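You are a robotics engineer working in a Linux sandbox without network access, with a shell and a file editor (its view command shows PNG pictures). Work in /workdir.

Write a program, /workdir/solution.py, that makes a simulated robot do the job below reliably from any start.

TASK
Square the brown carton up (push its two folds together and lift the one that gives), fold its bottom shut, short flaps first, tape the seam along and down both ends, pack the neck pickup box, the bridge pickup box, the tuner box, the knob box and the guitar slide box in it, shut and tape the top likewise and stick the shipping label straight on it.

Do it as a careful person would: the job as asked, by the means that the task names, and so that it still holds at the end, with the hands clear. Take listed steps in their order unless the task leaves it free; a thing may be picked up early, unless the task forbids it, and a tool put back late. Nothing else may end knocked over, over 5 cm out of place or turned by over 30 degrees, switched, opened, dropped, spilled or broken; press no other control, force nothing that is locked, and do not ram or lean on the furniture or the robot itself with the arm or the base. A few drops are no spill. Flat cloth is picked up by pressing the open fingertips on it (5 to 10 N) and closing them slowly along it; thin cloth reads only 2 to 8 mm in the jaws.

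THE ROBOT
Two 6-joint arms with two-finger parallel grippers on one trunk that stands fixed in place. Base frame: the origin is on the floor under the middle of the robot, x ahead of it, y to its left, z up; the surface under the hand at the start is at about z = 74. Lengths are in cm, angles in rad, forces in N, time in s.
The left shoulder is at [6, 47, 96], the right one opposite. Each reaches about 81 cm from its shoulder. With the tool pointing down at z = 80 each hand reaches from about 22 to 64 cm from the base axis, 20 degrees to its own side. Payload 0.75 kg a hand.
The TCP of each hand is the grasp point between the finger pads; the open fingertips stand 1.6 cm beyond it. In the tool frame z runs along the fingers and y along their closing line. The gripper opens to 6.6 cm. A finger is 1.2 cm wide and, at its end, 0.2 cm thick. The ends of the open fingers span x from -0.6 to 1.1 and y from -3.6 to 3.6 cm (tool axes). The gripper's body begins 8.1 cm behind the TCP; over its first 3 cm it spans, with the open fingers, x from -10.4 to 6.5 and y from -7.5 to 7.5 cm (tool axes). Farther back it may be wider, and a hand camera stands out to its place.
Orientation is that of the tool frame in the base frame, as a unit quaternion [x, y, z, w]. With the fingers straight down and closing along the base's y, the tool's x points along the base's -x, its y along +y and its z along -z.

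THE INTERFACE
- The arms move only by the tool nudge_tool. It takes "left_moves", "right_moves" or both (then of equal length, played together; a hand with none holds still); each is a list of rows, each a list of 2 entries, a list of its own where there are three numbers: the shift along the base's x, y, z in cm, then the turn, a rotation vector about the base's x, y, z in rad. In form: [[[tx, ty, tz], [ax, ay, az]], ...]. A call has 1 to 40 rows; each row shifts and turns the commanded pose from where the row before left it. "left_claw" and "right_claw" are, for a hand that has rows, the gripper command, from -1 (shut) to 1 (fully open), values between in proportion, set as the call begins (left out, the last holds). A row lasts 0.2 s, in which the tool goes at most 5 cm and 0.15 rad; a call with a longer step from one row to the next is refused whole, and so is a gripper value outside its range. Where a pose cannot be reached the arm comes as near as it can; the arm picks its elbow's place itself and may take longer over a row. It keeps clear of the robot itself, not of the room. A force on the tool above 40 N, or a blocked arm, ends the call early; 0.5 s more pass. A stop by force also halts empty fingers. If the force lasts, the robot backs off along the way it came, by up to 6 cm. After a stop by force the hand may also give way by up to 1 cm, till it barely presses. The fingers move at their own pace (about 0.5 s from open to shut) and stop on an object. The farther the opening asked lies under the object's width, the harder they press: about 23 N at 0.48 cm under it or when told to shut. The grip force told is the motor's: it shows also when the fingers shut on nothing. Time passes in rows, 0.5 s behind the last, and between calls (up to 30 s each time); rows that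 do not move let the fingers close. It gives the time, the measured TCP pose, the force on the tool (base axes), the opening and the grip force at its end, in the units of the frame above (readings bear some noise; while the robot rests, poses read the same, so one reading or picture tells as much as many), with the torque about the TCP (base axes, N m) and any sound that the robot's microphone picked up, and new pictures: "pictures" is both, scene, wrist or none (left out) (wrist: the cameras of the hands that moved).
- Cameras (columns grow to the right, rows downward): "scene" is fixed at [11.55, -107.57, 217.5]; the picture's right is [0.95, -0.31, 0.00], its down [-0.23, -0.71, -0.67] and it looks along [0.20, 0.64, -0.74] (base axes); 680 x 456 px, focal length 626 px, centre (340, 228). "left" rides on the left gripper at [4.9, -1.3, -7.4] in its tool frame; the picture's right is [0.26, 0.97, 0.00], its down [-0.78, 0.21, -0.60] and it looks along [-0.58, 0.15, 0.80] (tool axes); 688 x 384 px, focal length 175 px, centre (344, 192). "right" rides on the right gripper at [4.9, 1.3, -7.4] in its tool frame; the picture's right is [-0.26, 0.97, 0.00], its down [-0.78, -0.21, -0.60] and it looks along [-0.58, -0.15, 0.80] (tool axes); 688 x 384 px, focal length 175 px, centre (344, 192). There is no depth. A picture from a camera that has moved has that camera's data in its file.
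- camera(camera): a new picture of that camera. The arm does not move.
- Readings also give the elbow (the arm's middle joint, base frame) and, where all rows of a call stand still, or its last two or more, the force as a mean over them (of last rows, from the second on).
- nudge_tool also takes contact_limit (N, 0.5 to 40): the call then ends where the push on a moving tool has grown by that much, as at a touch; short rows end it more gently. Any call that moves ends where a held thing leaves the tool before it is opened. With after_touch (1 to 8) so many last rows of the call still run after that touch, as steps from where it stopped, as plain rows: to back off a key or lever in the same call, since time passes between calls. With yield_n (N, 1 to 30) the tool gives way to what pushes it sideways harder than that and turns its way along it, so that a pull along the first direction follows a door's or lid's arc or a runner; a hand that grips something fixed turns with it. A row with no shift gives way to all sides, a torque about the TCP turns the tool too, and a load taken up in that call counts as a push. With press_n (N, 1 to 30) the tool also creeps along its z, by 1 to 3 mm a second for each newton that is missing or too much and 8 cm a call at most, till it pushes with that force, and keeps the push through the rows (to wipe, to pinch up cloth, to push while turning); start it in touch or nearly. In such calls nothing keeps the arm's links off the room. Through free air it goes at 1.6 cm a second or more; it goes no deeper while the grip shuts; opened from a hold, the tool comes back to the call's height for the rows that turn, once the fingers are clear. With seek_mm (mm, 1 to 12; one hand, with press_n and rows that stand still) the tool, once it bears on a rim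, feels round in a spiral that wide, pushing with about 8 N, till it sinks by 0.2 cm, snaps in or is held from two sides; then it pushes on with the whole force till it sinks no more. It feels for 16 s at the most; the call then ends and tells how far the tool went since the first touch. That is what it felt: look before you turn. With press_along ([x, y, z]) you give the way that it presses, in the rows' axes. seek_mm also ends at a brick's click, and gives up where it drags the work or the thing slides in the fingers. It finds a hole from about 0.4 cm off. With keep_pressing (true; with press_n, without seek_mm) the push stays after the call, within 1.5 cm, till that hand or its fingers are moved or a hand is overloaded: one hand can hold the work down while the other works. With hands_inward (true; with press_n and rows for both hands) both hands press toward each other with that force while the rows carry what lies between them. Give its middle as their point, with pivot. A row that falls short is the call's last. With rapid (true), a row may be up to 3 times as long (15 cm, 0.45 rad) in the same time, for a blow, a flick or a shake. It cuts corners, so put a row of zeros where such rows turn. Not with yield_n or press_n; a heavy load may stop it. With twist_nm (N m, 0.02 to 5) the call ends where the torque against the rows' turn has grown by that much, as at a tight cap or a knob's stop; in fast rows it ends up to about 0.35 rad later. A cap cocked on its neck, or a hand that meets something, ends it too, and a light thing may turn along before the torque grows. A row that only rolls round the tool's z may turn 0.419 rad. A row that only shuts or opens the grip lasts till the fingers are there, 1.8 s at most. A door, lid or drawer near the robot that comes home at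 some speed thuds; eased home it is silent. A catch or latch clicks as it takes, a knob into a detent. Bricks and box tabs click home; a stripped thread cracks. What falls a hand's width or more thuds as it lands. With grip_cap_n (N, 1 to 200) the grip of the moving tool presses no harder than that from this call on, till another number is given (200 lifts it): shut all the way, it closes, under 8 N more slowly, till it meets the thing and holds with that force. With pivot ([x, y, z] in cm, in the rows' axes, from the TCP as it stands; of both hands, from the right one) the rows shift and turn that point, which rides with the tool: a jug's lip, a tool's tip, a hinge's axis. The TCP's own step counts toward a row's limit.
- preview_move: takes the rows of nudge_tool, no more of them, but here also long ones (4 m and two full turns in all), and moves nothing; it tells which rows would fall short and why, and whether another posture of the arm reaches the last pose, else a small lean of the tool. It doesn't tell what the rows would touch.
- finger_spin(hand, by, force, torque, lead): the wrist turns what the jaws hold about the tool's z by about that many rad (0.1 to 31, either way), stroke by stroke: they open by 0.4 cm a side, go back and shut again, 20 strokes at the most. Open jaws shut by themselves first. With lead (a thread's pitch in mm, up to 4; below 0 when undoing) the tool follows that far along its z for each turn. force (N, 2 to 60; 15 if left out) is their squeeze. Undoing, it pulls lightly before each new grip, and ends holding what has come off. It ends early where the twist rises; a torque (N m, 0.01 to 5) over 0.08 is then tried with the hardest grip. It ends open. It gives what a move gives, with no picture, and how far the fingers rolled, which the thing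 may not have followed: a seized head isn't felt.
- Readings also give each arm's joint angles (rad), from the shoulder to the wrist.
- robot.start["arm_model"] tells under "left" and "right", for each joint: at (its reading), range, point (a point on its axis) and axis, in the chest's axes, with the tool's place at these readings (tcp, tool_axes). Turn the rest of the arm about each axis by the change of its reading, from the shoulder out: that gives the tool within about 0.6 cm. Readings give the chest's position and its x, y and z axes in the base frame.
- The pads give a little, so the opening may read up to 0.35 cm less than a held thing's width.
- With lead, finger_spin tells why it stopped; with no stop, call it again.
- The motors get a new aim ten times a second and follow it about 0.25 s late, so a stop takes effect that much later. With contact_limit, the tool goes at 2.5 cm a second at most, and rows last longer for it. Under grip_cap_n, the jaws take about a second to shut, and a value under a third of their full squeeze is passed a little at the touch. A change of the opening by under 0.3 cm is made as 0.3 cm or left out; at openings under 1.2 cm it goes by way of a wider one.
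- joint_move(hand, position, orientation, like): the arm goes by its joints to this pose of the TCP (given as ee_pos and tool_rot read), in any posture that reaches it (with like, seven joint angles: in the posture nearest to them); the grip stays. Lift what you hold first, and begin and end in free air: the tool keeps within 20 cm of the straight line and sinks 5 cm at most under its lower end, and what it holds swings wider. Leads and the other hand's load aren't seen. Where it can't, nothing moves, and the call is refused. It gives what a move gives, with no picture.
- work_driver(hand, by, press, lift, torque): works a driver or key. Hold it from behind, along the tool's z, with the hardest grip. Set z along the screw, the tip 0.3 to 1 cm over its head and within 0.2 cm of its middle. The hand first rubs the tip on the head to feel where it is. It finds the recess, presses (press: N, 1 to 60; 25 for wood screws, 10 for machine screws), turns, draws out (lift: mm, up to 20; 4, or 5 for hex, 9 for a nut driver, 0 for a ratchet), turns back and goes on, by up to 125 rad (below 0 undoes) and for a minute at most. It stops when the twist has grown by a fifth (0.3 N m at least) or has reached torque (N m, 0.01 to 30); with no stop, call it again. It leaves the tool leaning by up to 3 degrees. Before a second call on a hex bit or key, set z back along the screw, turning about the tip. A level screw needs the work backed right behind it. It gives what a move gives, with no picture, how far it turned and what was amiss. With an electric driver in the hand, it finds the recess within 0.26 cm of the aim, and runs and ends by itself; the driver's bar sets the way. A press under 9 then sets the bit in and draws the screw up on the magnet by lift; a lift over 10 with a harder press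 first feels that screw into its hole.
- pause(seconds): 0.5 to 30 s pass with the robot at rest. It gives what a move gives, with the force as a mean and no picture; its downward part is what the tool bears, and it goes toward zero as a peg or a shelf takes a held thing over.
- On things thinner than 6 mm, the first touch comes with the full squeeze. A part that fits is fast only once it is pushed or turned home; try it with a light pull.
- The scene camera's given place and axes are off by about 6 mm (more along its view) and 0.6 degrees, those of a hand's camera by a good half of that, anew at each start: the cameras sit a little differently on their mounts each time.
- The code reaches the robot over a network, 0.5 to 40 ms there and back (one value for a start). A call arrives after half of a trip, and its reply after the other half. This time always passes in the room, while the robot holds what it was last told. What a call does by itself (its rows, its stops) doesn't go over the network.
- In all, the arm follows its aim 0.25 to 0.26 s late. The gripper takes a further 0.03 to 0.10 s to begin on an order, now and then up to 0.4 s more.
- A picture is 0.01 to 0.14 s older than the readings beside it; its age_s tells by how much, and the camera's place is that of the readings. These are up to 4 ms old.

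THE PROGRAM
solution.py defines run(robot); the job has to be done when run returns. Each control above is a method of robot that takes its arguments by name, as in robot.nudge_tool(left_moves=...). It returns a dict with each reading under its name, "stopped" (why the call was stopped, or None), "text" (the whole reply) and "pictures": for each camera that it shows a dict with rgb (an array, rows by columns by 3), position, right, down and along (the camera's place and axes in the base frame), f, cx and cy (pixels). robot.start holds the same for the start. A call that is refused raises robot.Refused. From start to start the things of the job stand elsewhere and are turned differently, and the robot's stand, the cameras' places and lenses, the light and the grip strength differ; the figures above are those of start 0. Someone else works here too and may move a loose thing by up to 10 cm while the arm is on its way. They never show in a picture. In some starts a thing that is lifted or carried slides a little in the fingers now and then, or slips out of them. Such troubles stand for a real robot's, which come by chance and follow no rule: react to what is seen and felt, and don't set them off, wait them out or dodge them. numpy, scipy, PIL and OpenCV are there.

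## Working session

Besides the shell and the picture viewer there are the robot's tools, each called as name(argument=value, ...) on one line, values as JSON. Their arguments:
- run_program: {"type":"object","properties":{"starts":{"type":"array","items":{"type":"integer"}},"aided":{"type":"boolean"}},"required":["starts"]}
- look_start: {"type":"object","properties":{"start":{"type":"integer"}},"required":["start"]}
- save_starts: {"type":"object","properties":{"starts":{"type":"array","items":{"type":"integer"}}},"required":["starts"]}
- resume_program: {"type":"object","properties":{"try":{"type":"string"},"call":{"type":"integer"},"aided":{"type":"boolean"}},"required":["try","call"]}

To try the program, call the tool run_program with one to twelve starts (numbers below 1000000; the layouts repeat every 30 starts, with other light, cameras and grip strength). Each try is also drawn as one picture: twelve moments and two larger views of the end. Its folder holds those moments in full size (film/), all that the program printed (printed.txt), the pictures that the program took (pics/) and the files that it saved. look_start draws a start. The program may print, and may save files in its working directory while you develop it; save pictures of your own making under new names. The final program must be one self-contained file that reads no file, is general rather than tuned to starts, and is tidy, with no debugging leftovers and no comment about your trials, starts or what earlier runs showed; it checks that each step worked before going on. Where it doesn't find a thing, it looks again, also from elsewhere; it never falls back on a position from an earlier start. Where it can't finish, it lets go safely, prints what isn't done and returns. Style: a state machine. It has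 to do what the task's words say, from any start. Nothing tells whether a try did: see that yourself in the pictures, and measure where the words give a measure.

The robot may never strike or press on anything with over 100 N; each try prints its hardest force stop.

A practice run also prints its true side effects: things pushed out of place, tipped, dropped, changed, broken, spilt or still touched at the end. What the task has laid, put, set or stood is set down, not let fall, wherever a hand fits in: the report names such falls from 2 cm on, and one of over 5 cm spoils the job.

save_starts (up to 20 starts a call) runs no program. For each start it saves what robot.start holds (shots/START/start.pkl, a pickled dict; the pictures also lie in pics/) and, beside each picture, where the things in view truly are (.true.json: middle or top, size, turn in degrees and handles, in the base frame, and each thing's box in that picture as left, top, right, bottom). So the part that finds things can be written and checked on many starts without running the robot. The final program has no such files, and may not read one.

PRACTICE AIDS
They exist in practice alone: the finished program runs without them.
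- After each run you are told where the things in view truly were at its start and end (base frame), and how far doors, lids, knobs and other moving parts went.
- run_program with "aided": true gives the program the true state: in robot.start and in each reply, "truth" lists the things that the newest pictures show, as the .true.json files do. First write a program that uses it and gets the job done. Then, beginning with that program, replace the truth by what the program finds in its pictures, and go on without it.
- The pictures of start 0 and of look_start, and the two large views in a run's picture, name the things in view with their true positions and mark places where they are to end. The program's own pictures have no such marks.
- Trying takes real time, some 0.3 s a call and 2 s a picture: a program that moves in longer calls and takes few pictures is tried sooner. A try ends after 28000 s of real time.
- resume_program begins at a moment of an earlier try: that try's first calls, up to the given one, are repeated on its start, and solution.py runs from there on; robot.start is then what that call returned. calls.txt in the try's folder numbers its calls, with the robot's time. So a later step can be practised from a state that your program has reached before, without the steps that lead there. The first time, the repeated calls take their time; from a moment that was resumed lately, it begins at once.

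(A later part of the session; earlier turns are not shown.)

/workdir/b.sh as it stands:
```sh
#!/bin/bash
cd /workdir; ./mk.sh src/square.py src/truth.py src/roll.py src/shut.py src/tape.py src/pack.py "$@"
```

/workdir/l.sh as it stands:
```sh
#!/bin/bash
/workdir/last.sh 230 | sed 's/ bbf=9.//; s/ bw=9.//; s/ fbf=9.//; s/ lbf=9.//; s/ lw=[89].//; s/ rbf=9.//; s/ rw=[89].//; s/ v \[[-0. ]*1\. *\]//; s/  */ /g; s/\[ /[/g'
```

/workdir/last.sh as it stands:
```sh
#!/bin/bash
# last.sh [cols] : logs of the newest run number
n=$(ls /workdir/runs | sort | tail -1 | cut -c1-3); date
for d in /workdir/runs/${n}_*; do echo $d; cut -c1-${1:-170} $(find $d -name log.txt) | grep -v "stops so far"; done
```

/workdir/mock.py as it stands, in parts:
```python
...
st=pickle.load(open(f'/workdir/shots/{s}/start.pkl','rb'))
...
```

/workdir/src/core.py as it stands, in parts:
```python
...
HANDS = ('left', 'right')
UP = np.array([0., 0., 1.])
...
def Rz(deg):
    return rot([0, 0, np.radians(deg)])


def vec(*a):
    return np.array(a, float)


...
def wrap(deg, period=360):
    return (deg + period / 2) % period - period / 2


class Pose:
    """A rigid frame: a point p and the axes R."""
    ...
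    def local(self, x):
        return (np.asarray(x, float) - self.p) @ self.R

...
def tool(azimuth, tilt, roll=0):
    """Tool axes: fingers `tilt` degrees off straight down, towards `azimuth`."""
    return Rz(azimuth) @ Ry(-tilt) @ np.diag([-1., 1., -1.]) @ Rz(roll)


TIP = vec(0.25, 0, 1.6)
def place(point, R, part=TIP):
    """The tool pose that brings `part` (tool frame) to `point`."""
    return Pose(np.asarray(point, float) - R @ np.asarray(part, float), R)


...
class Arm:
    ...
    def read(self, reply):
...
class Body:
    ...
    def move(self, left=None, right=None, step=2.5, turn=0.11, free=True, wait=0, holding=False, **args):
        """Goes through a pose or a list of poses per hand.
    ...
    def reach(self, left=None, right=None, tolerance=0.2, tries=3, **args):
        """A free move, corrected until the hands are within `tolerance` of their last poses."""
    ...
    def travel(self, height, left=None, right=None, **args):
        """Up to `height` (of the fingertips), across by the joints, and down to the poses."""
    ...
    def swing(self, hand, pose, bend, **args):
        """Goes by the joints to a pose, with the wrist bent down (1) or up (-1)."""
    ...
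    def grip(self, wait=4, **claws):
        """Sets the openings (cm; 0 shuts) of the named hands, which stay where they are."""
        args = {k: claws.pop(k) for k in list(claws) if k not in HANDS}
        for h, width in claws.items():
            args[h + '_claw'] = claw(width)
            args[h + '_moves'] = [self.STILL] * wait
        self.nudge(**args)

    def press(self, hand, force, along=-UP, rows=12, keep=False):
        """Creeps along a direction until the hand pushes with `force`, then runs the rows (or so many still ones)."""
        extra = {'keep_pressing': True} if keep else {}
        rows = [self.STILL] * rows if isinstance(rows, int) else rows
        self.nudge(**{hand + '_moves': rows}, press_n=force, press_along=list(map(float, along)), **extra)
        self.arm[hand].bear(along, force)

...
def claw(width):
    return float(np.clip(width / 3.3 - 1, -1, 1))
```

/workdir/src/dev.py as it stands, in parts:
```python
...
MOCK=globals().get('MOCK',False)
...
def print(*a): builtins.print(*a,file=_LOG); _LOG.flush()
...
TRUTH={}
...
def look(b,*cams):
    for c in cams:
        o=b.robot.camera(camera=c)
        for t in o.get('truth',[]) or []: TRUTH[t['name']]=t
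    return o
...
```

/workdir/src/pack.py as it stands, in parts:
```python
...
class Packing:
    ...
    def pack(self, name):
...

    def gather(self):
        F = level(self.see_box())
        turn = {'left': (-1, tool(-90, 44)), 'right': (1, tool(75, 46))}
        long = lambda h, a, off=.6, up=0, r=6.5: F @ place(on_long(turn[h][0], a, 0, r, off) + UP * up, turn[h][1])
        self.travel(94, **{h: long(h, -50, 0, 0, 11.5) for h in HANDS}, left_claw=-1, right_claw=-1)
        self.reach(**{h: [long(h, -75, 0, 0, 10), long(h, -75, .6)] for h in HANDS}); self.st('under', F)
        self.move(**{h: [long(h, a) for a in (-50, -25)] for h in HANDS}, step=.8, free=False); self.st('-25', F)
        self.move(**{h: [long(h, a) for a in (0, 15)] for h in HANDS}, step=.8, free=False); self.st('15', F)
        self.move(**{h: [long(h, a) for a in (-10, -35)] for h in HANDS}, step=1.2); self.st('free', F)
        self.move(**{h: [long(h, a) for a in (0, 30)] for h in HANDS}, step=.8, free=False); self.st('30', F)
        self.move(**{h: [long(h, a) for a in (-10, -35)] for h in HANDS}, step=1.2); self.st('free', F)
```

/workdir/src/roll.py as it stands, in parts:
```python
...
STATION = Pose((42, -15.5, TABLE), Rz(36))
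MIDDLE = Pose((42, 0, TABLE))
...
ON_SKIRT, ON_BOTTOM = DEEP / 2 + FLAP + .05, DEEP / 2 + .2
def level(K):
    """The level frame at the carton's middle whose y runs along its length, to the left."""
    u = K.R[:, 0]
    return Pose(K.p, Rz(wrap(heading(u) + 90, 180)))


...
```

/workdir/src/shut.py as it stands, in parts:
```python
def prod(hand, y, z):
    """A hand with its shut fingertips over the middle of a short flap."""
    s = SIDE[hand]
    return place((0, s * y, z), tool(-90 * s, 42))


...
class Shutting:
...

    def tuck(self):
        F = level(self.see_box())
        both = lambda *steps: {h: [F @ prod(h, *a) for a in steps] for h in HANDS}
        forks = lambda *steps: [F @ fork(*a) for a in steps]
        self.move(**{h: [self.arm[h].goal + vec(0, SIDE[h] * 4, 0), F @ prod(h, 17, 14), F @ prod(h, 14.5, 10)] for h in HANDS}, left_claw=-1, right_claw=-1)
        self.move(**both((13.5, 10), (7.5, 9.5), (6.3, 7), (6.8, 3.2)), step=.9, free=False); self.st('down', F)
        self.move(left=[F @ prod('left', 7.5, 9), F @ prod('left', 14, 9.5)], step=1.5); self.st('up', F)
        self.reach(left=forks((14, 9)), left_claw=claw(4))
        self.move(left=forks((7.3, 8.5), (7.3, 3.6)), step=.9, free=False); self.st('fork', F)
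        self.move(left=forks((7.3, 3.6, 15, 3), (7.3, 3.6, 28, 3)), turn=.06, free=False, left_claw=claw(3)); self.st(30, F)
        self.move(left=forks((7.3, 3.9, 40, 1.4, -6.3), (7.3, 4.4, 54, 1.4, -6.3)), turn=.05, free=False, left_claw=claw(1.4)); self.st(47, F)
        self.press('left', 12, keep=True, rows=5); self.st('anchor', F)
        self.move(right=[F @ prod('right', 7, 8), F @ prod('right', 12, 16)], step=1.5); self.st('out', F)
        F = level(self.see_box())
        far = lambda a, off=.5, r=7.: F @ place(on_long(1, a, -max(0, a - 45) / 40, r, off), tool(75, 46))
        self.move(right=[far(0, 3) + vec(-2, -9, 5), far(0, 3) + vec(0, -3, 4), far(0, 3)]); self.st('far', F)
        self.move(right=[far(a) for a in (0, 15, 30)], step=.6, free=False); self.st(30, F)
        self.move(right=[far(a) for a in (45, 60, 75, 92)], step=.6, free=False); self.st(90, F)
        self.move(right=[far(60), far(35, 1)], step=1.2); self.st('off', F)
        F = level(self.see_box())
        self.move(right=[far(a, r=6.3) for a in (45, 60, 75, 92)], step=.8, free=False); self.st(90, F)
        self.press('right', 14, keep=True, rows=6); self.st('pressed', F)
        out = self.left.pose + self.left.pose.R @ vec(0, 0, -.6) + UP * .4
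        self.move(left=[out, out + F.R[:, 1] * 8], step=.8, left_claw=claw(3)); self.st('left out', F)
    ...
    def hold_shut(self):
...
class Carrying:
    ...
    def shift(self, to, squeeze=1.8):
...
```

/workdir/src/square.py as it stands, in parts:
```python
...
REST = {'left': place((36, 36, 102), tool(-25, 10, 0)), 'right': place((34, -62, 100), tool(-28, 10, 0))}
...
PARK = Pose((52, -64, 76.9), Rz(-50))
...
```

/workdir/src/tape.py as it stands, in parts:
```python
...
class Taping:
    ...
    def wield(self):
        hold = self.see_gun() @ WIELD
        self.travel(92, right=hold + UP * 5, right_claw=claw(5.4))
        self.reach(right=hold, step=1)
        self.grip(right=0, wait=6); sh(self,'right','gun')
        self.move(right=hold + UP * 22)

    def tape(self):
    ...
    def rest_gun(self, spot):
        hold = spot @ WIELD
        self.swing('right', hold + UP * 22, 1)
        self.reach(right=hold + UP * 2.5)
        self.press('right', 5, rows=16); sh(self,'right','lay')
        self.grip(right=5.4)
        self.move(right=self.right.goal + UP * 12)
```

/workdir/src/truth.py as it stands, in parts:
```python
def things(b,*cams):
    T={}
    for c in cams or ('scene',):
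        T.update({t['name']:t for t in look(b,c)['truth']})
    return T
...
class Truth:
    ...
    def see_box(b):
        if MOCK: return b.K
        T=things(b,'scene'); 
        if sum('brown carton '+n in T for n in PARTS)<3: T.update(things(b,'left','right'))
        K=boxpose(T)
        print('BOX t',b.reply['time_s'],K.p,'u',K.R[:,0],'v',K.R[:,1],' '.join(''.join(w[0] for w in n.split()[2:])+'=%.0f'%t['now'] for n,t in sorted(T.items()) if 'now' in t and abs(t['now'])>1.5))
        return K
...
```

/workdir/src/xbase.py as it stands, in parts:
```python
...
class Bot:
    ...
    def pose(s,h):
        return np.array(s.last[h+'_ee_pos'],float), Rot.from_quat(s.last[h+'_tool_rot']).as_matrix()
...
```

```bash
cd /workdir && ./l.sh
```

```text
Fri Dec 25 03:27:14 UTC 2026
/workdir/runs/094_start7
BOX t 441.2 [41.15 0.97 79.23] u [0.1 -0.99 -0. ] btf=-50 ftf=-42 ltf=-36 rtf=-34
grasp 2.961035859221151 (14, -1.175, 0)
got l tip [48.97 40.07 75.79] F [-6. 0. 2.] w 4.95
BOX t 450.7 [41.16 0.98 79.25] u [0.1 -0.99 0. ] ftf=-42 ltf=-36
 brid [2. 3.7 1.8] y1 t6
 brid [2.4 -1. -1.7] y0 t8
slid l tip [1.24 -1.37 -1.61] F [-6. 8. 1.] w 4.95
set l tip [1.42 -1.81 -1.64] F [-3. 5. 7.] w 4.95
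BOX t 467.4 [41.15 0.97 79.23] u [0.1 -0.99 -0. ] btf=-50 ftf=-42 ltf=-36 rtf=-34
 neck [2.2 -7.2 -2.7] y2 t0 brid [2.5 -1.4 -2.8] y-1 t5
BOX t 467.4 [41.15 0.97 79.23] u [0.1 -0.99 -0. ] btf=-50 ftf=-42 ltf=-36 rtf=-34
grasp 0.9553836377577999 (8, 0.0, 0)
got l tip [37.78 51.25 75.66] F [2. 0. 8.] w 5.16
BOX t 478.4 [41.23 1.02 79.23] u [0.11 -0.99 0. ] ltf=-36
 tune [1.2 5.7 1.6] y1 t5
 tune [1.2 5.4 -1.9] y1 t3
slid l tip [0.85 4.99 -1.93] F [10. -14. -6.] w 5.16
set l tip [1.02 4.61 -2.31] F [4. -4. -0.] w 5.16
BOX t 493.6 [41.15 0.97 79.23] u [0.1 -0.99 -0. ] btf=-50 ftf=-42 ltf=-36 rtf=-34
 neck [2.2 -7.2 -2.7] y2 t0 brid [2.5 -1.5 -2.8] y-1 t5 tune [1.4 5. -2.8] y1 t0
BOX t 493.6 [41.15 0.97 79.23] u [0.1 -0.99 -0. ] btf=-50 ftf=-42 ltf=-36 rtf=-34
grasp 0.6357921704907701 (8, 0.0, 0)
got l tip [52.64 52.69 74.81] F [-9. -1. 3.] w 4.81
BOX t 504.6 [41.23 1.02 79.2 ] u [0.11 -0.99 0. ] ltf=-36
 knob [1.1 4.4 3. ] y-0 t0
 knob [1.3 4.2 1.3] y1 t1
slid l tip [1.16 3.85 0.77] F [-8. 11. 0.] w 4.81
set l tip [1.35 3.61 -0.25] F [0. 0. 8.] w 4.81
BOX t 519.5 [41.14 0.96 79.23] u [0.1 -0.99 -0. ] btf=-50 ftf=-42 ltf=-36 rtf=-34
 neck [2.2 -7.2 -2.7] y2 t0 brid [2.5 -1.5 -2.8] y-1 t5 tune [1.4 5. -2.8] y1 t0 knob [1.6 4. 0.2] y1 t0
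BOX t 522.9 [41.15 0.98 79.23] u [0.1 -0.99 -0. ] btf=-50 ftf=-42 ltf=-36
grasp 1.1589993255347337 (8, 0.0, 0)
got r tip [55.97 -42.96 75.06] F [-4. -1. 6.] w 2.94
BOX t 533.8 [41.15 0.96 79.23] u [0.1 -0.99 -0. ] btf=-50 ftf=-42 ltf=-36 rtf=-34
 guit [1. -2.6 3.5] y1 t3
 guit [1. -2.6 1.7] y1 t3
slid r tip [0.96 -2.02 1.29] F [1. -0. 2.] w 2.94
set r tip [1.05 -1.94 0.19] F [-1. -1. 10.] w 2.94
BOX t 546.8 [41.15 0.93 79.23] u [0.1 -0.99 0. ] btf=-50 ftf=-42 ltf=-36 rtf=-34
 neck [2.2 -7.2 -2.7] y2 t0 brid [2.5 -1.5 -2.8] y-1 t5 tune [1.4 5. -2.8] y1 t0 knob [1.6 4. 0.2] y1 t0 guit [1. -2.4 0.6] y1 t5
BOX t 552.0 [41.15 0.98 79.23] u [0.1 -0.99 -0. ] btf=-50 ftf=-42 ltf=-36
FAILED Failed('the right hand cannot reach [58. 2. 93.]')
BOX t 552.0 [41.15 0.98 79.23] u [0.1 -0.99 -0. ] btf=-50 ftf=-42 ltf=-36
```

```bash
cd /workdir && python3 - <<'E'
s=open('src/pack.py').read()
i=s.index("    def gather(self)")
s=s[:i]+'''    def gather(self):
        F = level(self.see_box())

        def sweep(x, z):
            far = tool(np.interp(x, (9, 15), (75, 50)), 46)
            return {'left': F @ place((-x, 0, z), tool(-90, 44)), 'right': F @ place((x, -.5, z), far)}
        both = lambda *steps: {h: [sweep(*a)[h] for a in steps] for h in HANDS}
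        self.travel(92, **sweep(17.5, 12.5), left_claw=-1, right_claw=-1)
        self.move(**both((17.5, 8))); self.st('under', F)
        self.move(**both((14.5, 8.3), (11.5, 10), (8.7, 11), (7, 11)), step=.8, free=False); self.st('15', F)
        self.move(**both((14, 10)), step=1.2); self.st('free', F)
        self.move(**both((8.7, 11), (5.5, 10.7)), step=.8, free=False); self.st('30', F)
        self.move(**both((14, 10)), step=1.2); self.st('free', F)
        self.move(**both((8.7, 11), (4.3, 10.2)), step=.8, free=False); self.st('45', F)
        self.move(**both((14, 10)), step=1.2); self.st('free', F)
'''
open('src/pack.py','w').write(s)
E
cat > src/t1.py <<'E'
class Job(Truth,Squaring,Turning,Shutting,Carrying,Taping,Packing,Body): pass
def run(robot):
    self=b=Job(robot); b.K=MIDDLE@Pose((0,0,ON_BOTTOM),Rz(-90))
    try:
        b.gather()
    except (Failed,AssertionError) as e: print('FAILED',repr(e)); b.see_box()
E
./b.sh src/t1.py; LQ="[-0.3,0,1.7,0,1.2,0]" RQ="[-0.3,0,1.7,0,1.2,0]" python3 mock.py 7; tail -3 runs/094_start7/calls.txt
```

```text
mock: arms both ['gather:858', 'move:245'] 2.4
mock ok 8 calls 21 s
377 552.0 s nudge_tool
378 552.0 s camera
379 552.0 s camera
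```

resume_program(try="094_start7", call=378, aided=true)

```text
start 7: the program ran to its end; ended at 576 s after 16 calls; force stops 0; side effects: ship carton front top is still touched; picture: runs/095_start7/film.png
truly, at the start (base frame, cm): neck pickup box middle [34.3, 33.8, 75.8], turned -113.0 degrees; brown carton inside top [44.3, 14.0, 82.3], turned -90.0 degrees; bridge pickup box middle [49.5, 39.4, 75.8], turned 130.0 degrees; tuner box middle [37.9, 51.3, 75.7], turned 65.0 degrees; knob box middle [52.6, 52.6, 75.3], turned -135.0 degrees; guitar slide box middle [56.0, -43.1, 75.5], turned 74.0 degrees; shipping label middle [59.3, 38.0, 81.5], turned -90.0 degrees; brown carton back bottom flap middle [39.7, -2.0, 75.1], turned to 0.0 degrees (shut 90.0, open 0.0); brown carton right bottom flap middle [40.1, -5.0, 74.5], turned to -0.0 degrees (shut 90.0, open 0.0); brown carton front bottom flap middle [39.7, 14.0, 74.2], turned to 0.0 degrees (shut 90.0, open 0.0); brown carton left bottom flap middle [40.1, 17.0, 74.8], turned to 0.0 degrees (shut 90.0, open 0.0); brown carton back wall middle [48.8, -2.0, 75.1], turned to 178.0 degrees (shut 90.0, open 0.0); brown carton right wall middle [48.8, -5.0, 74.5], turned to 2.0 degrees (shut 90.0, open 0.0); brown carton left wall middle [48.8, 17.0, 74.8], turned to 2.0 degrees (shut 90.0, open 0.0); brown carton back top flap middle [57.9, -2.0, 75.1], turned to 0.0 degrees (shut 90.0, open 0.0); brown carton right top flap middle [57.5, -5.0, 74.5], turned to -0.0 degrees (shut 90.0, open 0.0)
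truly, at the end (base frame, cm): brown carton middle [49.0, 1.4, 79.2], turned -86.0 degrees; neck pickup box middle [43.5, -6.2, 76.5], turned 6.0 degrees; brown carton inside top [40.8, 0.8, 74.8], turned -86.0 degrees; bridge pickup box middle [43.4, -0.5, 76.4], turned -176.0 degrees; tuner box middle [41.8, 5.9, 76.4], turned 6.0 degrees; knob box middle [42.1, 4.9, 79.4], turned -175.0 degrees; guitar slide box middle [42.0, -1.5, 79.8], turned 6.0 degrees; shipping label middle [59.3, 38.0, 81.5], turned -90.0 degrees; brown carton front top flap middle [49.7, 1.5, 88.3], turned to -9.6 degrees (shut 90.0, open 0.0); brown carton back top flap middle [33.1, 0.2, 88.4], turned to 6.1 degrees (shut 90.0, open 0.0); brown carton back wall middle [32.7, 0.2, 79.2], turned to 90.5 degrees (shut 90.0, open 0.0); brown carton back bottom flap middle [36.7, 0.4, 74.2], turned to 90.0 degrees (shut 90.0, open 0.0); brown carton left top flap middle [39.8, 14.3, 87.2], turned to -35.6 degrees (shut 90.0, open 0.0); brown carton right top flap middle [41.8, -12.6, 87.3], turned to -33.6 degrees (shut 90.0, open 0.0); brown carton front bottom flap middle [44.9, 1.1, 74.2], turned to 90.0 degrees (shut 90.0, open 0.0); brown carton left wall middle [40.0, 11.9, 79.2], turned to 89.5 degrees (shut 90.0, open 0.0)
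truly, parts that move: brown carton back bottom flap turns from 90 (shut) to 0 (open) degrees: 0 at the start, 0 to 90 on the way, 90 at the end; brown carton right bottom flap turns from 90 (shut) to 0 (open) degrees: -0 at the start, -0 to 89.7 on the way, 89.7 at the end; brown carton front bottom flap turns from 90 (shut) to 0 (open) degrees: 0 at the start, 0 to 90 on the way, 90 at the end; brown carton left bottom flap turns from 90 (shut) to 0 (open) degrees: 0 at the start, 0 to 89.7 on the way, 89.7 at the end; brown carton back wall turns from 90 (shut) to 0 (open) degrees: 178 at the start, 90.4 to 178 on the way, 90.5 at the end; brown carton right wall turns from 90 (shut) to 0 (open) degrees: 2 at the start, 2 to 89.6 on the way, 89.6 at the end; brown carton left wall turns from 90 (shut) to 0 (open) degrees: 2 at the start, 2 to 89.6 on the way, 89.5 at the end; brown carton back top flap turns from 90 (shut) to 0 (open) degrees: 0 at the start, -49.6 to 36.4 on the way, 6.1 at the end
```

```bash
cd /workdir && ./l.sh
```

```text
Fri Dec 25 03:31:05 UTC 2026
/workdir/runs/095_start7
BOX t 552.0 [41.15 0.98 79.23] u [0.1 -0.99 -0. ] btf=-50 ftf=-42 ltf=-36
under l [-17.64 0.05 7.99] [2. -2. 4.] 0 w0.0 r [18.02 -0.55 9.3 ] [8. 8. 7.] 0 w0.0
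BOX t 559.0 [41.15 0.96 79.23] u [0.1 -0.99 0. ] btf=-50 ftf=-47 ltf=-36 rtf=-34
15 l [-7.6 -0.29 10.88] [-8. 6. 1.] 1 w0.0 r [6.87 -1.11 9.88] [14. 10. -3.] 2 w0.0
BOX t 562.9 [40.83 0.74 79.23] u [0.07 -1. -0. ] btf=21 ftf=31 ltf=-36 rtf=-34
free l [-13.96 -0.06 9.74] [7. -9. -4.] 0 w0.0 r [13.71 -1.06 8.84] [-9. -9. 1.] 0 w0.0
BOX t 564.7 [40.83 0.78 79.23] u [0.07 -1. -0. ] ftf=16 ltf=-36 rtf=-34
30 l [-6.09 -0.21 10.88] [-8. 7. 2.] 1 w0.0 r [5.91 -0.71 10.75] [14. 9. -2.] 1 w0.0
BOX t 567.6 [40.83 0.78 79.22] u [0.07 -1. -0. ] btf=30 ftf=33 ltf=-36 rtf=-34
free l [-13.9 0.02 10.1 ] [6. -9. -3.] 0 w0.0 r [14.67 -1.07 10.89] [-8. -9. 6.] 0 w0.0
BOX t 569.8 [40.83 0.78 79.23] u [0.07 -1. -0. ] btf=6 ftf=-14 ltf=-36 rtf=-34
45 l [-5.46 -0.43 10.25] [-10. 7. 1.] 1 w0.0 r [4.46 -0.52 9.77] [14. 9. -1.] 0 w0.0
BOX t 573.1 [40.83 0.78 79.22] u [0.07 -1. -0. ] btf=36 ftf=45 ltf=-36 rtf=-34
free l [-13.98 -0. 9.9 ] [6. -8. -4.] 0 w0.0 r [14.52 -0.74 10.91] [-4. -7. 10.] 0 w0.0
BOX t 575.6 [40.83 0.78 79.23] u [0.07 -1. -0. ] btf=6 ftf=-10 ltf=-36 rtf=-34
```

```bash
cd /workdir && python3 - <<'E'
s=open('src/pack.py').read()
i=s.index("    def gather(self)")
s=s[:i]+'''    def gather(self):
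        F = level(self.see_box())

        def sweep(x, y, z):
            far = tool(np.interp(x, (9, 15), (78, 66)), 44)
            return {'left': F @ place((-x, max(y, -7), z), tool(-90, 30)), 'right': F @ place((x, y, z), far)}
        both = lambda *steps: {h: [sweep(*a)[h] for a in steps] for h in HANDS}
        self.travel(92, **sweep(17, -12, 12.5), left_claw=-1, right_claw=-1)
        self.move(**both((17, -12, 8.3))); self.st('under', F)
        self.move(**both((15, -8.5, 8.3), (11.5, -7, 10), (8.7, -6, 11), (6.8, -6, 11)), step=.8, free=False); self.st('15', F)
        self.move(**both((11, -6, 11), (11, -6, 16)), step=1.5); self.st('free', F)
        self.travel(95, **{h: F @ prod(h, 19, 16) for h in HANDS}); self.st('free', F)
'''
open('src/pack.py','w').write(s)
s=open('src/shut.py').read()
s=s.replace("def tuck(self):","def tuck(self, low=3.2, wide=0):")
s=s.replace("F @ prod(h, 17, 14), F @ prod(h, 14.5, 10)]","F @ prod(h, 17 + wide, 14), F @ prod(h, 14.5 + wide, 10 - wide / 3)]")
s=s.replace("(6.8, 3.2))","(6.8, low))")
s=s.replace("self.move(left=forks((7.3, 8.5), (7.3, 3.6))","self.move(left=forks((7.3, 8.5), (7.3, low + .4))")
s=s.replace("forks((7.3, 3.6, 15, 3), (7.3, 3.6, 28, 3))","forks((7.3, low + .4, 15, 3), (7.3, low + .4, 28, 3))")
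open('src/shut.py','w').write(s)
E
cat > src/t1.py <<'E'
class Job(Truth,Squaring,Turning,Shutting,Carrying,Taping,Packing,Body): pass
def run(robot):
    self=b=Job(robot); b.K=MIDDLE@Pose((0,0,ON_BOTTOM),Rz(-90))
    try:
        b.gather(); b.tuck(3.5,4); b.shift(STATION); b.K=STATION@Pose((0,0,ON_BOTTOM),Rz(-90)); b.hold_shut()
    except (Failed,AssertionError) as e: print('FAILED',repr(e)); b.see_box()
E
./b.sh src/t1.py; LQ="[-0.3,0,1.7,0,1.2,0]" RQ="[-0.3,0,1.7,0,1.2,0]" python3 mock.py 7
```

```text
mock ok 50 calls 111 s
```

resume_program(try="094_start7", call=378, aided=true)

```text
start 7: the program ran to its end; ended at 575 s after 14 calls; force stops 1, the hardest at 50 N; side effects: ship carton right is still touched; ship carton left is still touched; picture: runs/096_start7/film.png
truly, at the start (base frame, cm): neck pickup box middle [34.3, 33.8, 75.8], turned -113.0 degrees; brown carton inside top [44.3, 14.0, 82.3], turned -90.0 degrees; bridge pickup box middle [49.5, 39.4, 75.8], turned 130.0 degrees; tuner box middle [37.9, 51.3, 75.7], turned 65.0 degrees; knob box middle [52.6, 52.6, 75.3], turned -135.0 degrees; guitar slide box middle [56.0, -43.1, 75.5], turned 74.0 degrees; shipping label middle [59.3, 38.0, 81.5], turned -90.0 degrees; brown carton back bottom flap middle [39.7, -2.0, 75.1], turned to 0.0 degrees (shut 90.0, open 0.0); brown carton right bottom flap middle [40.1, -5.0, 74.5], turned to -0.0 degrees (shut 90.0, open 0.0); brown carton front bottom flap middle [39.7, 14.0, 74.2], turned to 0.0 degrees (shut 90.0, open 0.0); brown carton left bottom flap middle [40.1, 17.0, 74.8], turned to 0.0 degrees (shut 90.0, open 0.0); brown carton back wall middle [48.8, -2.0, 75.1], turned to 178.0 degrees (shut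 90.0, open 0.0); brown carton right wall middle [48.8, -5.0, 74.5], turned to 2.0 degrees (shut 90.0, open 0.0); brown carton left wall middle [48.8, 17.0, 74.8], turned to 2.0 degrees (shut 90.0, open 0.0); brown carton back top flap middle [57.9, -2.0, 75.1], turned to 0.0 degrees (shut 90.0, open 0.0); brown carton right top flap middle [57.5, -5.0, 74.5], turned to -0.0 degrees (shut 90.0, open 0.0)
truly, at the end (base frame, cm): brown carton middle [49.6, 1.2, 79.2], turned -86.0 degrees; neck pickup box middle [44.2, -6.5, 76.5], turned 7.0 degrees; bridge pickup box middle [44.1, -0.7, 76.4], turned -176.0 degrees; knob box middle [42.7, 4.7, 79.4], turned -174.0 degrees; guitar slide box middle [42.6, -1.8, 79.8], turned 6.0 degrees; shipping label middle [59.3, 38.0, 81.5], turned -90.0 degrees; brown carton right top flap middle [42.4, -11.4, 87.9], turned to -11.2 degrees (shut 90.0, open 0.0); brown carton left top flap middle [40.6, 12.5, 87.9], turned to -11.7 degrees (shut 90.0, open 0.0); brown carton right wall middle [42.3, -10.6, 79.2], turned to 89.5 degrees (shut 90.0, open 0.0); brown carton left wall middle [40.6, 11.7, 79.2], turned to 89.5 degrees (shut 90.0, open 0.0); brown carton right bottom flap middle [42.0, -6.6, 74.5], turned to 89.7 degrees (shut 90.0, open 0.0); brown carton front top flap middle [49.3, 1.2, 88.3], turned to 5.3 degrees (shut 90.0, open 0.0); brown carton back top flap middle [33.0, -0.1, 88.4], turned to -4.1 degrees (shut 90.0, open 0.0); brown carton back wall middle [33.3, -0.1, 79.2], turned to 90.5 degrees (shut 90.0, open 0.0); brown carton back bottom flap middle [37.4, 0.2, 74.2], turned to 90.0 degrees (shut 90.0, open 0.0); label feeder middle [61.9, 38.0, 77.7], turned -90.0 degrees
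truly, parts that move: brown carton back bottom flap turns from 90 (shut) to 0 (open) degrees: 0 at the start, 0 to 90 on the way, 90 at the end; brown carton right bottom flap turns from 90 (shut) to 0 (open) degrees: -0 at the start, -0 to 89.7 on the way, 89.7 at the end; brown carton front bottom flap turns from 90 (shut) to 0 (open) degrees: 0 at the start, 0 to 0 on the way, 0 at the end; brown carton left bottom flap turns from 90 (shut) to 0 (open) degrees: 0 at the start, 0 to 89.7 on the way, 89.7 at the end; brown carton back wall turns from 90 (shut) to 0 (open) degrees: 178 at the start, 90.5 to 178 on the way, 90.5 at the end; brown carton right wall turns from 90 (shut) to 0 (open) degrees: 2 at the start, 2 to 89.5 on the way, 89.5 at the end; brown carton left wall turns from 90 (shut) to 0 (open) degrees: 2 at the start, 2 to 89.5 on the way, 89.5 at the end; brown carton back top flap turns from 90 (shut) to 0 (open) degrees: 0 at the start, -49.6 to 16.1 on the way, -4.1 at the end
```

```bash
cd /workdir && ./l.sh
```

```text
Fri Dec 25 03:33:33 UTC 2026
/workdir/runs/096_start7
BOX t 552.0 [41.15 0.98 79.23] u [0.1 -0.99 -0. ] btf=-50 ftf=-42 ltf=-36
under l [-16.62 -6.68 8.23] [1. -2. 4.] 0 w0.0 r [16.95 -12.07 8.34] [0. 0. 3.] 0 w0.0
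BOX t 558.2 [41.14 0.94 79.23] u [0.1 -0.99 0. ] btf=-50 ftf=-42 ltf=-36 rtf=-34
15 l [-7.63 -6.36 11.08] [-8. 10. 0.] 1 w0.0 r [7.71 -7.34 10.75] [14. 5. -4.] 2 w0.0
BOX t 562.5 [41.2 0.99 79.23] u [0.11 -0.99 0. ] btf=16 ltf=-36 rtf=-34
free l [-11.05 -6.13 15.57] [2. -2. -5.] 0 w0.0 r [11.19 -6.23 15.54] [2. 2. -6.] 0 w0.0
BOX t 564.5 [41.2 0.99 79.23] u [0.11 -0.99 0. ] btf=-4 ftf=5 ltf=-36 rtf=-34
free l [-0.13 18.95 16.73] [10. -3. -1.] 0 w0.0 r [-0.02 -19.04 16.59] [9. 4. -2.] 0 w0.0
BOX t 567.8 [41.2 0.99 79.23] u [0.11 -0.99 0. ] btf=-4 ltf=-36 rtf=-34
BOX t 567.8 [41.2 0.99 79.23] u [0.11 -0.99 0. ] btf=-4 ltf=-36 rtf=-34
STOP stopped in row 21 (left hand): the force on the tool passed its limit at 50 N (the reading
FAILED Failed('stopped in row 21 (left hand): the force on the tool passed its limit at 50 N (the readings are from after the stop); the commanded pose is now the measured one')
BOX t 574.6 [41.44 0.54 79.23] u [0.08 -1. 0. ] btf=-4 ftf=5 ltf=-12 rtf=-11
```

```bash
cd /workdir && python3 - <<'E'
s=open('src/pack.py').read()
s=s.replace("F @ place((x, y, z), far)}","F @ place((x + np.interp(x, (9, 15), (.8, 0)), y, z), far)}")
s=s.replace("(11.5, -7, 10), (8.7, -6, 11), (6.8, -6, 11))","(11.5, -7, 10), (8.2, -6, 11))")
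s=s.replace("(11, -6, 11), (11, -6, 16))","(13, -6.5, 11), (13, -6.5, 15))")
open('src/pack.py','w').write(s)
s=open('src/shut.py').read()
s=s.replace("self.reach(left=forks((14, 9)), left_claw=claw(4))","self.reach(left=forks((14, 9, 0, 6.6)), left_claw=1)")
s=s.replace("forks((7.3, 8.5), (7.3, low + .4)), step=.9, free=False); self.st('fork', F)","forks((7.3, 8.5, 0, 6.6), (7.3, low + .4, 0, 6.6)), step=.9, free=False); self.st('fork', F)\n        self.move(left=forks((7.3, low + .4)), step=.7, free=False, left_claw=claw(4)); self.st('fork', F)")
s=s.replace("[far(0, 3) + vec(-2, -9, 5), far(0, 3) + vec(0, -3, 4), far(0, 3)]","[far(0, 4.5) + vec(-3, -9, 5), far(0, 4.5) + vec(0, -5, 3), far(0, 4.5) + vec(0, -2, -1)]")
open('src/shut.py','w').write(s)
E
./b.sh src/t1.py; LQ="[-0.3,0,1.7,0,1.2,0]" RQ="[-0.3,0,1.7,0,1.2,0]" python3 mock.py 7
```

```text
mock ok 51 calls 112 s
```

resume_program(try="094_start7", call=378, aided=true)

```text
start 7: the program ran to its end; ended at 661 s after 87 calls; force stops 0; side effects: ship carton back top is still touched; ship carton front top is still touched; picture: runs/097_start7/film.png
truly, at the start (base frame, cm): neck pickup box middle [34.3, 33.8, 75.8], turned -113.0 degrees; brown carton inside top [44.3, 14.0, 82.3], turned -90.0 degrees; bridge pickup box middle [49.5, 39.4, 75.8], turned 130.0 degrees; tuner box middle [37.9, 51.3, 75.7], turned 65.0 degrees; knob box middle [52.6, 52.6, 75.3], turned -135.0 degrees; guitar slide box middle [56.0, -43.1, 75.5], turned 74.0 degrees; shipping label middle [59.3, 38.0, 81.5], turned -90.0 degrees; brown carton back bottom flap middle [39.7, -2.0, 75.1], turned to 0.0 degrees (shut 90.0, open 0.0); brown carton right bottom flap middle [40.1, -5.0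, 74.5], turned to -0.0 degrees (shut 90.0, open 0.0); brown carton front bottom flap middle [39.7, 14.0, 74.2], turned to 0.0 degrees (shut 90.0, open 0.0); brown carton left bottom flap middle [40.1, 17.0, 74.8], turned to 0.0 degrees (shut 90.0, open 0.0); brown carton back wall middle [48.8, -2.0, 75.1], turned to 178.0 degrees (shut 90.0, open 0.0); brown carton right wall middle [48.8, -5.0, 74.5], turned to 2.0 degrees (shut 90.0, open 0.0); brown carton left wall middle [48.8, 17.0, 74.8], turned to 2.0 degrees (shut 90.0, open 0.0); brown carton back top flap middle [57.9, -2.0, 75.1], turned to 0.0 degrees (shut 90.0, open 0.0); brown carton right top flap middle [57.5, -5.0, 74.5], turned to -0.0 degrees (shut 90.0, open 0.0)
truly, at the end (base frame, cm): brown carton middle [48.8, -11.8, 79.2], turned -54.0 degrees; neck pickup box middle [48.1, -21.2, 76.5], turned 38.0 degrees; brown carton inside top [42.2, -16.6, 74.8], turned -54.0 degrees; bridge pickup box middle [45.0, -16.3, 76.4], turned -144.0 degrees; knob box middle [41.1, -12.4, 79.4], turned -143.0 degrees; guitar slide box middle [44.3, -17.9, 79.7], turned 38.0 degrees; shipping label middle [59.3, 38.0, 81.5], turned -90.0 degrees; brown carton left top flap middle [38.1, -10.8, 83.9], turned to 89.7 degrees (shut 90.0, open 0.0); brown carton front top flap middle [45.5, -14.2, 84.3], turned to 90.0 degrees (shut 90.0, open 0.0); brown carton back top flap middle [38.9, -19.1, 84.3], turned to 89.5 degrees (shut 90.0, open 0.0); brown carton left wall middle [35.7, -7.5, 79.2], turned to 89.5 degrees (shut 90.0, open 0.0); brown carton back wall middle [35.6, -21.4, 79.2], turned to 90.5 degrees (shut 90.0, open 0.0); brown carton right top flap middle [46.3, -22.4, 83.9], turned to 89.7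 degrees (shut 90.0, open 0.0); brown carton back bottom flap middle [38.9, -19.1, 74.2], turned to 90.0 degrees (shut 90.0, open 0.0); brown carton right wall middle [48.7, -25.7, 79.2], turned to 89.5 degrees (shut 90.0, open 0.0); brown carton right bottom flap middle [46.3, -22.4, 74.5], turned to 89.7 degrees (shut 90.0, open 0.0)
truly, parts that move: brown carton back bottom flap turns from 90 (shut) to 0 (open) degrees: 0 at the start, 0 to 90 on the way, 90 at the end; brown carton right bottom flap turns from 90 (shut) to 0 (open) degrees: -0 at the start, -0 to 89.7 on the way, 89.7 at the end; brown carton front bottom flap turns from 90 (shut) to 0 (open) degrees: 0 at the start, 0 to 0 on the way, 0 at the end; brown carton left bottom flap turns from 90 (shut) to 0 (open) degrees: 0 at the start, 0 to 89.7 on the way, 89.7 at the end; brown carton back wall turns from 90 (shut) to 0 (open) degrees: 178 at the start, 90.5 to 178 on the way, 90.5 at the end; brown carton right wall turns from 90 (shut) to 0 (open) degrees: 2 at the start, 2 to 89.5 on the way, 89.5 at the end; brown carton left wall turns from 90 (shut) to 0 (open) degrees: 2 at the start, 2 to 89.5 on the way, 89.5 at the end; brown carton back top flap turns from 90 (shut) to 0 (open) degrees: 0 at the start, -49.6 to 90.3 on the way, 89.5 at the end
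```

```bash
cd /workdir && ./l.sh
```

```text
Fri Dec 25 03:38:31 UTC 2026
/workdir/runs/097_start7
BOX t 552.0 [41.15 0.98 79.23] u [0.1 -0.99 -0. ] btf=-50 ftf=-42 ltf=-36
under l [-16.62 -6.68 8.23] [1. -2. 4.] 0 w0.0 r [16.95 -12.07 8.34] [0. 0. 3.] 0 w0.0
BOX t 558.2 [41.14 0.94 79.23] u [0.1 -0.99 0. ] btf=-50 ftf=-42 ltf=-36 rtf=-34
15 l [-9.14 -6.42 11.08] [-8. 10. 0.] 1 w0.0 r [10.36 -8.07 10.46] [16. 4. -5.] 2 w0.0
BOX t 561.9 [41.14 0.96 79.26] u [0.1 -0.99 0. ] btf=7 ltf=-36 rtf=-34
free l [-13.03 -6.68 14.6 ] [2. -1. -6.] 0 w0.0 r [13.49 -6.77 14.71] [1. 1. -5.] 0 w0.0
BOX t 564.0 [41.19 0.96 79.23] u [0.11 -0.99 0. ] btf=-14 ftf=-17 ltf=-36 rtf=-34
free l [0.02 18.99 16.56] [10. -3. -1.] 0 w0.0 r [0.12 -19.07 16.49] [10. 4. -2.] 0 w0.0
BOX t 567.4 [41.19 0.95 79.23] u [0.11 -0.99 0. ] btf=-14 ltf=-36 rtf=-34
BOX t 567.4 [41.19 0.95 79.23] u [0.11 -0.99 0. ] btf=-14 ltf=-36 rtf=-34
down l [0.24 6.42 3.95] [2. -2. 6.] 1 w0.0 r [0.12 -6.56 4.13] [2. 2. 8.] 1 w0.0
BOX t 574.1 [41.19 0.96 79.24] u [0.11 -0.99 0. ] btf=-14 ftf=-17 ltf=108 rtf=107
up l [0.21 13.97 9.32] [8. -5. -4.] 0 w0.0 r [0.04 -6.47 4.07] [1. 1. 8.] 1 w0.0
BOX t 576.4 [41.19 0.96 79.24] u [0.11 -0.99 0. ] btf=-14 ftf=-17 ltf=54 rtf=107
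fork l [-9.33 6.91 4.18] [1. -2. 7.] 1 w6.6 r [-0.03 -6.41 4.05] [-0. 2. 8.] 1 w0.0
BOX t 581.9 [41.19 0.96 79.24] u [0.11 -0.99 0. ] btf=-14 ftf=-17 ltf=108 rtf=107
fork l [-7.88 6.95 4.18] [-5. 3. 5.] 0 w4.0 r [-0.03 -6.4 4.05] [-0. 2. 7.] 1 w0.0
BOX t 582.8 [41.19 0.96 79.24] u [0.11 -0.99 0. ] btf=-14 ftf=-17 ltf=108 rtf=107
30 l [-7.73 6.83 4.78] [-7. 2. 3.] 1 w3.0 r [-0.05 -6.38 4.04] [0. 2. 7.] 1 w0.0
BOX t 585.1 [41.19 0.96 79.23] u [0.11 -0.99 0. ] btf=16 ftf=-17 ltf=108 rtf=107
47 l [-7.6 6.7 6.03] [-21. 14. 19.] 1 w1.3 r [0.08 -6.45 4.01] [-0. 2. 8.] 1 w0.0
BOX t 588.2 [41.24 0.94 79.24] u [0.1 -0.99 0. ] btf=42 ftf=-17 ltf=86 rtf=107
anchor l [-7.59 6.7 6.04] [-13. 6. 12.] 0 w1.3 r [0.08 -6.45 4.02] [0. 2. 8.] 1 w0.0
BOX t 589.7 [41.24 0.94 79.24] u [0.1 -0.99 0. ] btf=42 ftf=-17 ltf=86 rtf=107
out l [-7.51 6.75 6.02] [-13. 7. 15.] 0 w1.2 r [0.34 -12.11 15.71] [1. 1. -6.] 0 w0.0
BOX t 592.5 [41.24 0.94 79.25] u [0.1 -0.99 0. ] btf=43 ftf=-17 ltf=86 rtf=87
BOX t 592.5 [41.24 0.94 79.25] u [0.1 -0.99 0. ] btf=43 ftf=-17 ltf=86 rtf=87
far l [-7.29 6.71 5.61] [-10. 6. 14.] 2 w1.4 r [13.19 -2.97 11.99] [-7. -8. 5.] 0 w0.0
BOX t 594.8 [41.23 0.94 79.23] u [0.1 -0.99 0. ] btf=47 ftf=-25 ltf=91 rtf=87
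30 l [-7.41 6.68 5.63] [-13. 7. 16.] 2 w1.4 r [8.37 -1.89 12.75] [24. 11. 5.] 4 w0.0
BOX t 598.8 [41.04 0.74 79.23] u [0.08 -1. 0. ] btf=45 ftf=9 ltf=91 rtf=87
90 l [-7.31 6.58 5.62] [-9. 4. 13.] 2 w1.3 r [2.06 -0.08 7.65] [4. 1. 18.] 3 w0.0
BOX t 602.5 [40.92 0.58 79.23] u [0.06 -1. 0. ] btf=46 ftf=74 ltf=90 rtf=89
off l [-7.3 6.57 5.63] [-10. 4. 14.] 2 w1.3 r [4.08 0.99 10.54] [-8. -6. 1.] 0 w0.0
BOX t 604.4 [40.92 0.58 79.23] u [0.06 -1. 0. ] btf=47 ftf=43 ltf=90 rtf=87
BOX t 604.4 [40.92 0.58 79.23] u [0.06 -1. 0. ] btf=47 ftf=43 ltf=90 rtf=87
90 l [-7.26 6.55 5.66] [-8. 4. 15.] 2 w1.3 r [3.1 -1.11 7.47] [6. 2. 14.] 3 w0.0
BOX t 607.4 [40.92 0.58 79.23] u [0.06 -1. 0. ] btf=47 ftf=73 ltf=90 rtf=89
pressed l [-7.25 6.55 5.66] [-8. 3. 14.] 2 w1.3 r [3.11 -1.11 7.45] [4. 1. 16.] 0 w0.0
BOX t 609.1 [40.92 0.58 79.23] u [0.06 -1. 0. ] btf=47 ftf=74 ltf=90 rtf=89
left out l [-5.48 15.31 5.24] [8. -4. -7.] 0 w3.0 r [3.17 -1.38 6.5 ] [6. 0. 14.] 2 w0.0
BOX t 612.1 [40.92 0.58 79.23] u [0.06 -1. 0. ] btf=40 ftf=84 ltf=89 rtf=89
BOX t 612.1 [40.92 0.58 79.23] u [0.06 -1. 0. ] btf=40 ftf=84 ltf=89 rtf=89
near l [-10.41 5.69 11.51] [-5. 6. 1.] 0 w0.0 r [3.21 -1.4 6.46] [5. 0. 16.] 2 w0.0
BOX t 615.4 [40.92 0.58 79.23] u [0.06 -1. 0. ] btf=41 ftf=84 ltf=89 rtf=89
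45 l [-3.82 5.24 10.37] [-8. 4. 2.] 1 w0.0 r [3.03 -1.4 6.06] [5. 1. 12.] 1 w0.0
BOX t 618.5 [40.92 0.58 79.23] u [0.06 -1. 0. ] btf=44 ftf=88 ltf=90 rtf=90
88 l [-1.32 4.84 5.84] [-0. -0. 6.] 1 w0.0 r [2.12 -0.33 5.79] [-2. -1. 14.] 1 w0.0
BOX t 621.2 [40.92 0.58 79.23] u [0.06 -1. 0. ] btf=89 ftf=90 ltf=90 rtf=90
held l [-0.94 4.61 5.68] [-2. 2. 15.] 0 w0.0 r [2.15 -0.35 5.79] [-2. -1. 15.] 1 w0.0
BOX t 622.9 [40.92 0.58 79.23] u [0.06 -1. 0. ] btf=90 ftf=90 ltf=90 rtf=90
free l [-3.49 15.91 12.15] [7. -5. -2.] 0 w0.0 r [1.86 -13.91 9.89] [8. 6. -3.] 0 w0.0
BOX t 625.5 [40.92 0.58 79.23] u [0.06 -1. 0. ] btf=42 ftf=51 ltf=88 rtf=87
BOX t 625.5 [40.92 0.58 79.23] u [0.06 -1. 0. ] btf=42 ftf=51 ltf=88 rtf=87
clasp l [1.3 11.41 2.67] [-8. 17. 6.] 2 w6.5 r [1.26 -11.63 3.21] [-13. -22. 13.] 2 w6.6
BOX t 637.5 [41.53 0.62 79.23] u [0.08 -1. 0. ] btf=42 ftf=51 ltf=88 rtf=87
lifted l [1.65 11.31 5.12] [7. 9. -9.] 3 w6.5 r [1.49 -11.86 4.64] [11. -6. -14.] 3 w6.6
BOX t 639.1 [41.72 0.34 80.05] u [0.06 -1. 0.02] v [0.08 0.02 1. ] btf=42 ftf=51 ltf=88 rtf=87
over l [0.19 10.06 4.54] [-10. 23. 5.] 2 w6.5 r [-0.51 -12.78 5.48] [-6. -9. -0.] 3 w6.6
BOX t 643.8 [42.52 -17.38 80.22] u [0.57 -0.81 0.09] v [-0.05 0.08 1. ] btf=42 ftf=51 ltf=88 rtf=87
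down l [0.13 9.19 4.4 ] [-9. 22. 17.] 2 w6.5 r [-0.56 -13.82 3.4 ] [-4. -13. 5.] 5 w6.6
BOX t 645.4 [42.79 -17.87 79.23] u [0.58 -0.82 0. ] btf=42 ftf=51 ltf=88 rtf=87
loose l [0.14 13.26 3.55] [3. -8. -7.] 0 w6.6 r [0.05 -13.44 3.73] [-14. -1. 4.] 0 w6.6
BOX t 647.3 [42.2 -16.62 79.23] u [0.58 -0.81 0. ] btf=42 ftf=51 ltf=88 rtf=87
BOX t 648.8 [42.2 -16.62 79.23] u [0.58 -0.81 0. ] btf=42 ftf=51 ltf=88 rtf=87
span l [0.47 4.67 6.89] [1. -0. 11.] 2 w6.5 r [0.72 -14.49 15.42] [4. 1. -4.] 1 w6.6
BOX t 659.4 [42.2 -16.62 79.23] u [0.58 -0.81 0. ] btf=80 ftf=77 ltf=89 rtf=89
held l [0.41 4.6 5.9 ] [-4. 6. 15.] 0 w6.5 r [0.72 -14.49 15.46] [4. 0. -3.] 1 w6.6
BOX t 661.1 [42.2 -16.62 79.23] u [0.58 -0.81 0. ] btf=90 ftf=90 ltf=90 rtf=90
```

```bash
cd /workdir && cat > src/label.py <<'E'


def nip(y, z, lean):
    """The left hand with its fingers closing upright, pointing along +y and `lean` degrees down."""
    return place((0, y, z), tool(90, 90 - lean, 90))


class Labelling:
    def lab(b, tag, F, *cams):
        for c in cams: look(b, c)
        t = things(b, 'scene').get('shipping label')
        print(tag, b.reply['time_s'], 'tip', F.local(b.left.pose(TIP)), b.left.force.round(), b.left.width, t and (F.local(t['centre']), wrap(t['yaw'] - F.yaw, 180), t['tilt'], t['foot_top_z']))

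    def peel(self):
        L = self.see_label()
        self.swing('left', L @ nip(-9, 5, 30), -1, left_claw=claw(3)); self.lab('before', L, 'left')
        self.reach(left=L @ nip(-7.5, 0, 12)); self.lab('near', L, 'left')
        self.reach(left=L @ nip(-4.1, 0, 12), step=.8); self.lab('round', L, 'left')
        self.grip(left=0, wait=6); self.lab('shut', L, 'left')
        self.move(left=L @ nip(-5.5, .5, 12), step=.4, free=False); self.lab('pull', L)
        self.move(left=L @ nip(-9, 2, 12), step=.6, free=False); self.lab('pull', L, 'left')
        self.move(left=L @ nip(-13, 7, 12), step=1, free=False); self.lab('pull', L, 'left')
E
cat >> src/truth.py <<'E'
    def see_label(b):
        things(b,'scene'); L=TRUTH['shipping label']; return Pose(L['centre'],Rz(L['yaw']))
E
sed -i 's|src/pack.py|src/pack.py src/label.py|' b.sh
cat > src/t1.py <<'E'
class Job(Truth,Squaring,Turning,Shutting,Carrying,Taping,Packing,Labelling,Body): pass
def run(robot):
    self=b=Job(robot); b.K=STATION@Pose((0,0,ON_BOTTOM),Rz(-90))
    if MOCK: b.see_gun=lambda:PARK
    try:
        b.press('left',16,keep=True,rows=4); b.move(right=b.right.goal+vec(0,-8,6)); b.swing('right',REST['right'],1); b.wield(); b.tape()
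        b.move(left=[b.left.goal+UP*4,b.left.goal+vec(-4,14,6)]); b.rest_gun(PARK); b.travel(95,right=REST['right']); b.see_box(); b.peel()
    except (Failed,AssertionError) as e: print('FAILED',repr(e)); b.see_box()
E
./b.sh src/t1.py; LQ="[-1.0,0.9,0.9,0,0.7,0]" RQ="[0.3,0.5,1.5,1.5,1.2,-1.5]" python3 mock.py 7; tail -3 runs/097_start7/calls.txt
```

```text
mock: arms both ['press:316', 'nudge:224'] 2.3
mock: arms both ['move:245', 'nudge:224'] 2.3
mock ok 72 calls 160 s
463 659.4 s camera
464 661.1 s nudge_tool
465 661.1 s camera
```

resume_program(try="097_start7", call=464, aided=true)

```text
start 7: the program ran to its end; ended at 664 s after 3 calls; force stops 0; side effects: ship carton back top is still touched; ship carton front top is still touched; picture: runs/098_start7/film.png
truly, at the start (base frame, cm): neck pickup box middle [34.3, 33.8, 75.8], turned -113.0 degrees; brown carton inside top [44.3, 14.0, 82.3], turned -90.0 degrees; bridge pickup box middle [49.5, 39.4, 75.8], turned 130.0 degrees; tuner box middle [37.9, 51.3, 75.7], turned 65.0 degrees; knob box middle [52.6, 52.6, 75.3], turned -135.0 degrees; guitar slide box middle [56.0, -43.1, 75.5], turned 74.0 degrees; shipping label middle [59.3, 38.0, 81.5], turned -90.0 degrees; brown carton back bottom flap middle [39.7, -2.0, 75.1], turned to 0.0 degrees (shut 90.0, open 0.0); brown carton right bottom flap middle [40.1, -5.0, 74.5], turned to -0.0 degrees (shut 90.0, open 0.0); brown carton front bottom flap middle [39.7, 14.0, 74.2], turned to 0.0 degrees (shut 90.0, open 0.0); brown carton left bottom flap middle [40.1, 17.0, 74.8], turned to 0.0 degrees (shut 90.0, open 0.0); brown carton back wall middle [48.8, -2.0, 75.1], turned to 178.0 degrees (shut 90.0, open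 0.0); brown carton right wall middle [48.8, -5.0, 74.5], turned to 2.0 degrees (shut 90.0, open 0.0); brown carton left wall middle [48.8, 17.0, 74.8], turned to 2.0 degrees (shut 90.0, open 0.0); brown carton back top flap middle [57.9, -2.0, 75.1], turned to 0.0 degrees (shut 90.0, open 0.0); brown carton right top flap middle [57.5, -5.0, 74.5], turned to -0.0 degrees (shut 90.0, open 0.0)
truly, at the end (base frame, cm): brown carton middle [48.8, -11.8, 79.2], turned -54.0 degrees; neck pickup box middle [48.1, -21.2, 76.5], turned 38.0 degrees; brown carton inside top [42.2, -16.6, 74.8], turned -54.0 degrees; bridge pickup box middle [45.0, -16.3, 76.4], turned -144.0 degrees; knob box middle [41.1, -12.4, 79.4], turned -143.0 degrees; guitar slide box middle [44.3, -17.9, 79.7], turned 38.0 degrees; shipping label middle [59.3, 38.0, 81.5], turned -90.0 degrees; brown carton left top flap middle [38.1, -10.8, 83.9], turned to 90.0 degrees (shut 90.0, open 0.0); brown carton front top flap middle [45.5, -14.2, 84.3], turned to 90.3 degrees (shut 90.0, open 0.0); brown carton back top flap middle [38.9, -19.1, 84.3], turned to 90.0 degrees (shut 90.0, open 0.0); brown carton left wall middle [35.7, -7.5, 79.2], turned to 89.5 degrees (shut 90.0, open 0.0); brown carton back wall middle [35.6, -21.4, 79.2], turned to 90.5 degrees (shut 90.0, open 0.0); brown carton right top flap middle [46.3, -22.4, 83.9], turned to 90.0 degrees (shut 90.0, open 0.0); brown carton back bottom flap middle [38.9, -19.1, 74.2], turned to 90.0 degrees (shut 90.0, open 0.0); brown carton right bottom flap middle [46.3, -22.4, 74.5], turned to 89.7 degrees (shut 90.0, open 0.0); brown carton right wall middle [48.7, -25.7, 79.2], turned to 89.5 degrees (shut 90.0, open 0.0)
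truly, parts that move: brown carton back bottom flap turns from 90 (shut) to 0 (open) degrees: 0 at the start, 0 to 90 on the way, 90 at the end; brown carton right bottom flap turns from 90 (shut) to 0 (open) degrees: -0 at the start, -0 to 89.7 on the way, 89.7 at the end; brown carton front bottom flap turns from 90 (shut) to 0 (open) degrees: 0 at the start, 0 to 0 on the way, 0 at the end; brown carton left bottom flap turns from 90 (shut) to 0 (open) degrees: 0 at the start, 0 to 89.7 on the way, 89.7 at the end; brown carton back wall turns from 90 (shut) to 0 (open) degrees: 178 at the start, 90.5 to 178 on the way, 90.5 at the end; brown carton right wall turns from 90 (shut) to 0 (open) degrees: 2 at the start, 2 to 89.5 on the way, 89.5 at the end; brown carton left wall turns from 90 (shut) to 0 (open) degrees: 2 at the start, 2 to 89.5 on the way, 89.5 at the end; brown carton back top flap turns from 90 (shut) to 0 (open) degrees: 0 at the start, -49.6 to 90.3 on the way, 90 at the end
```

```bash
cd /workdir && ./l.sh
```

```text
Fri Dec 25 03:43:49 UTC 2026
/workdir/runs/098_start7
 TXT ['right hand out of reach, approached as far as the arm can: row 4 (row 4: joint 5 at its end (1 is at the shoulder); short by 1.8 cm and 0.0 rad)']
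FAILED Failed('a pose is out of reach')
BOX t 663.8 [42.2 -16.62 79.23] u [0.58 -0.81 0. ] btf=90 ftf=90 ltf=90 rtf=90
```

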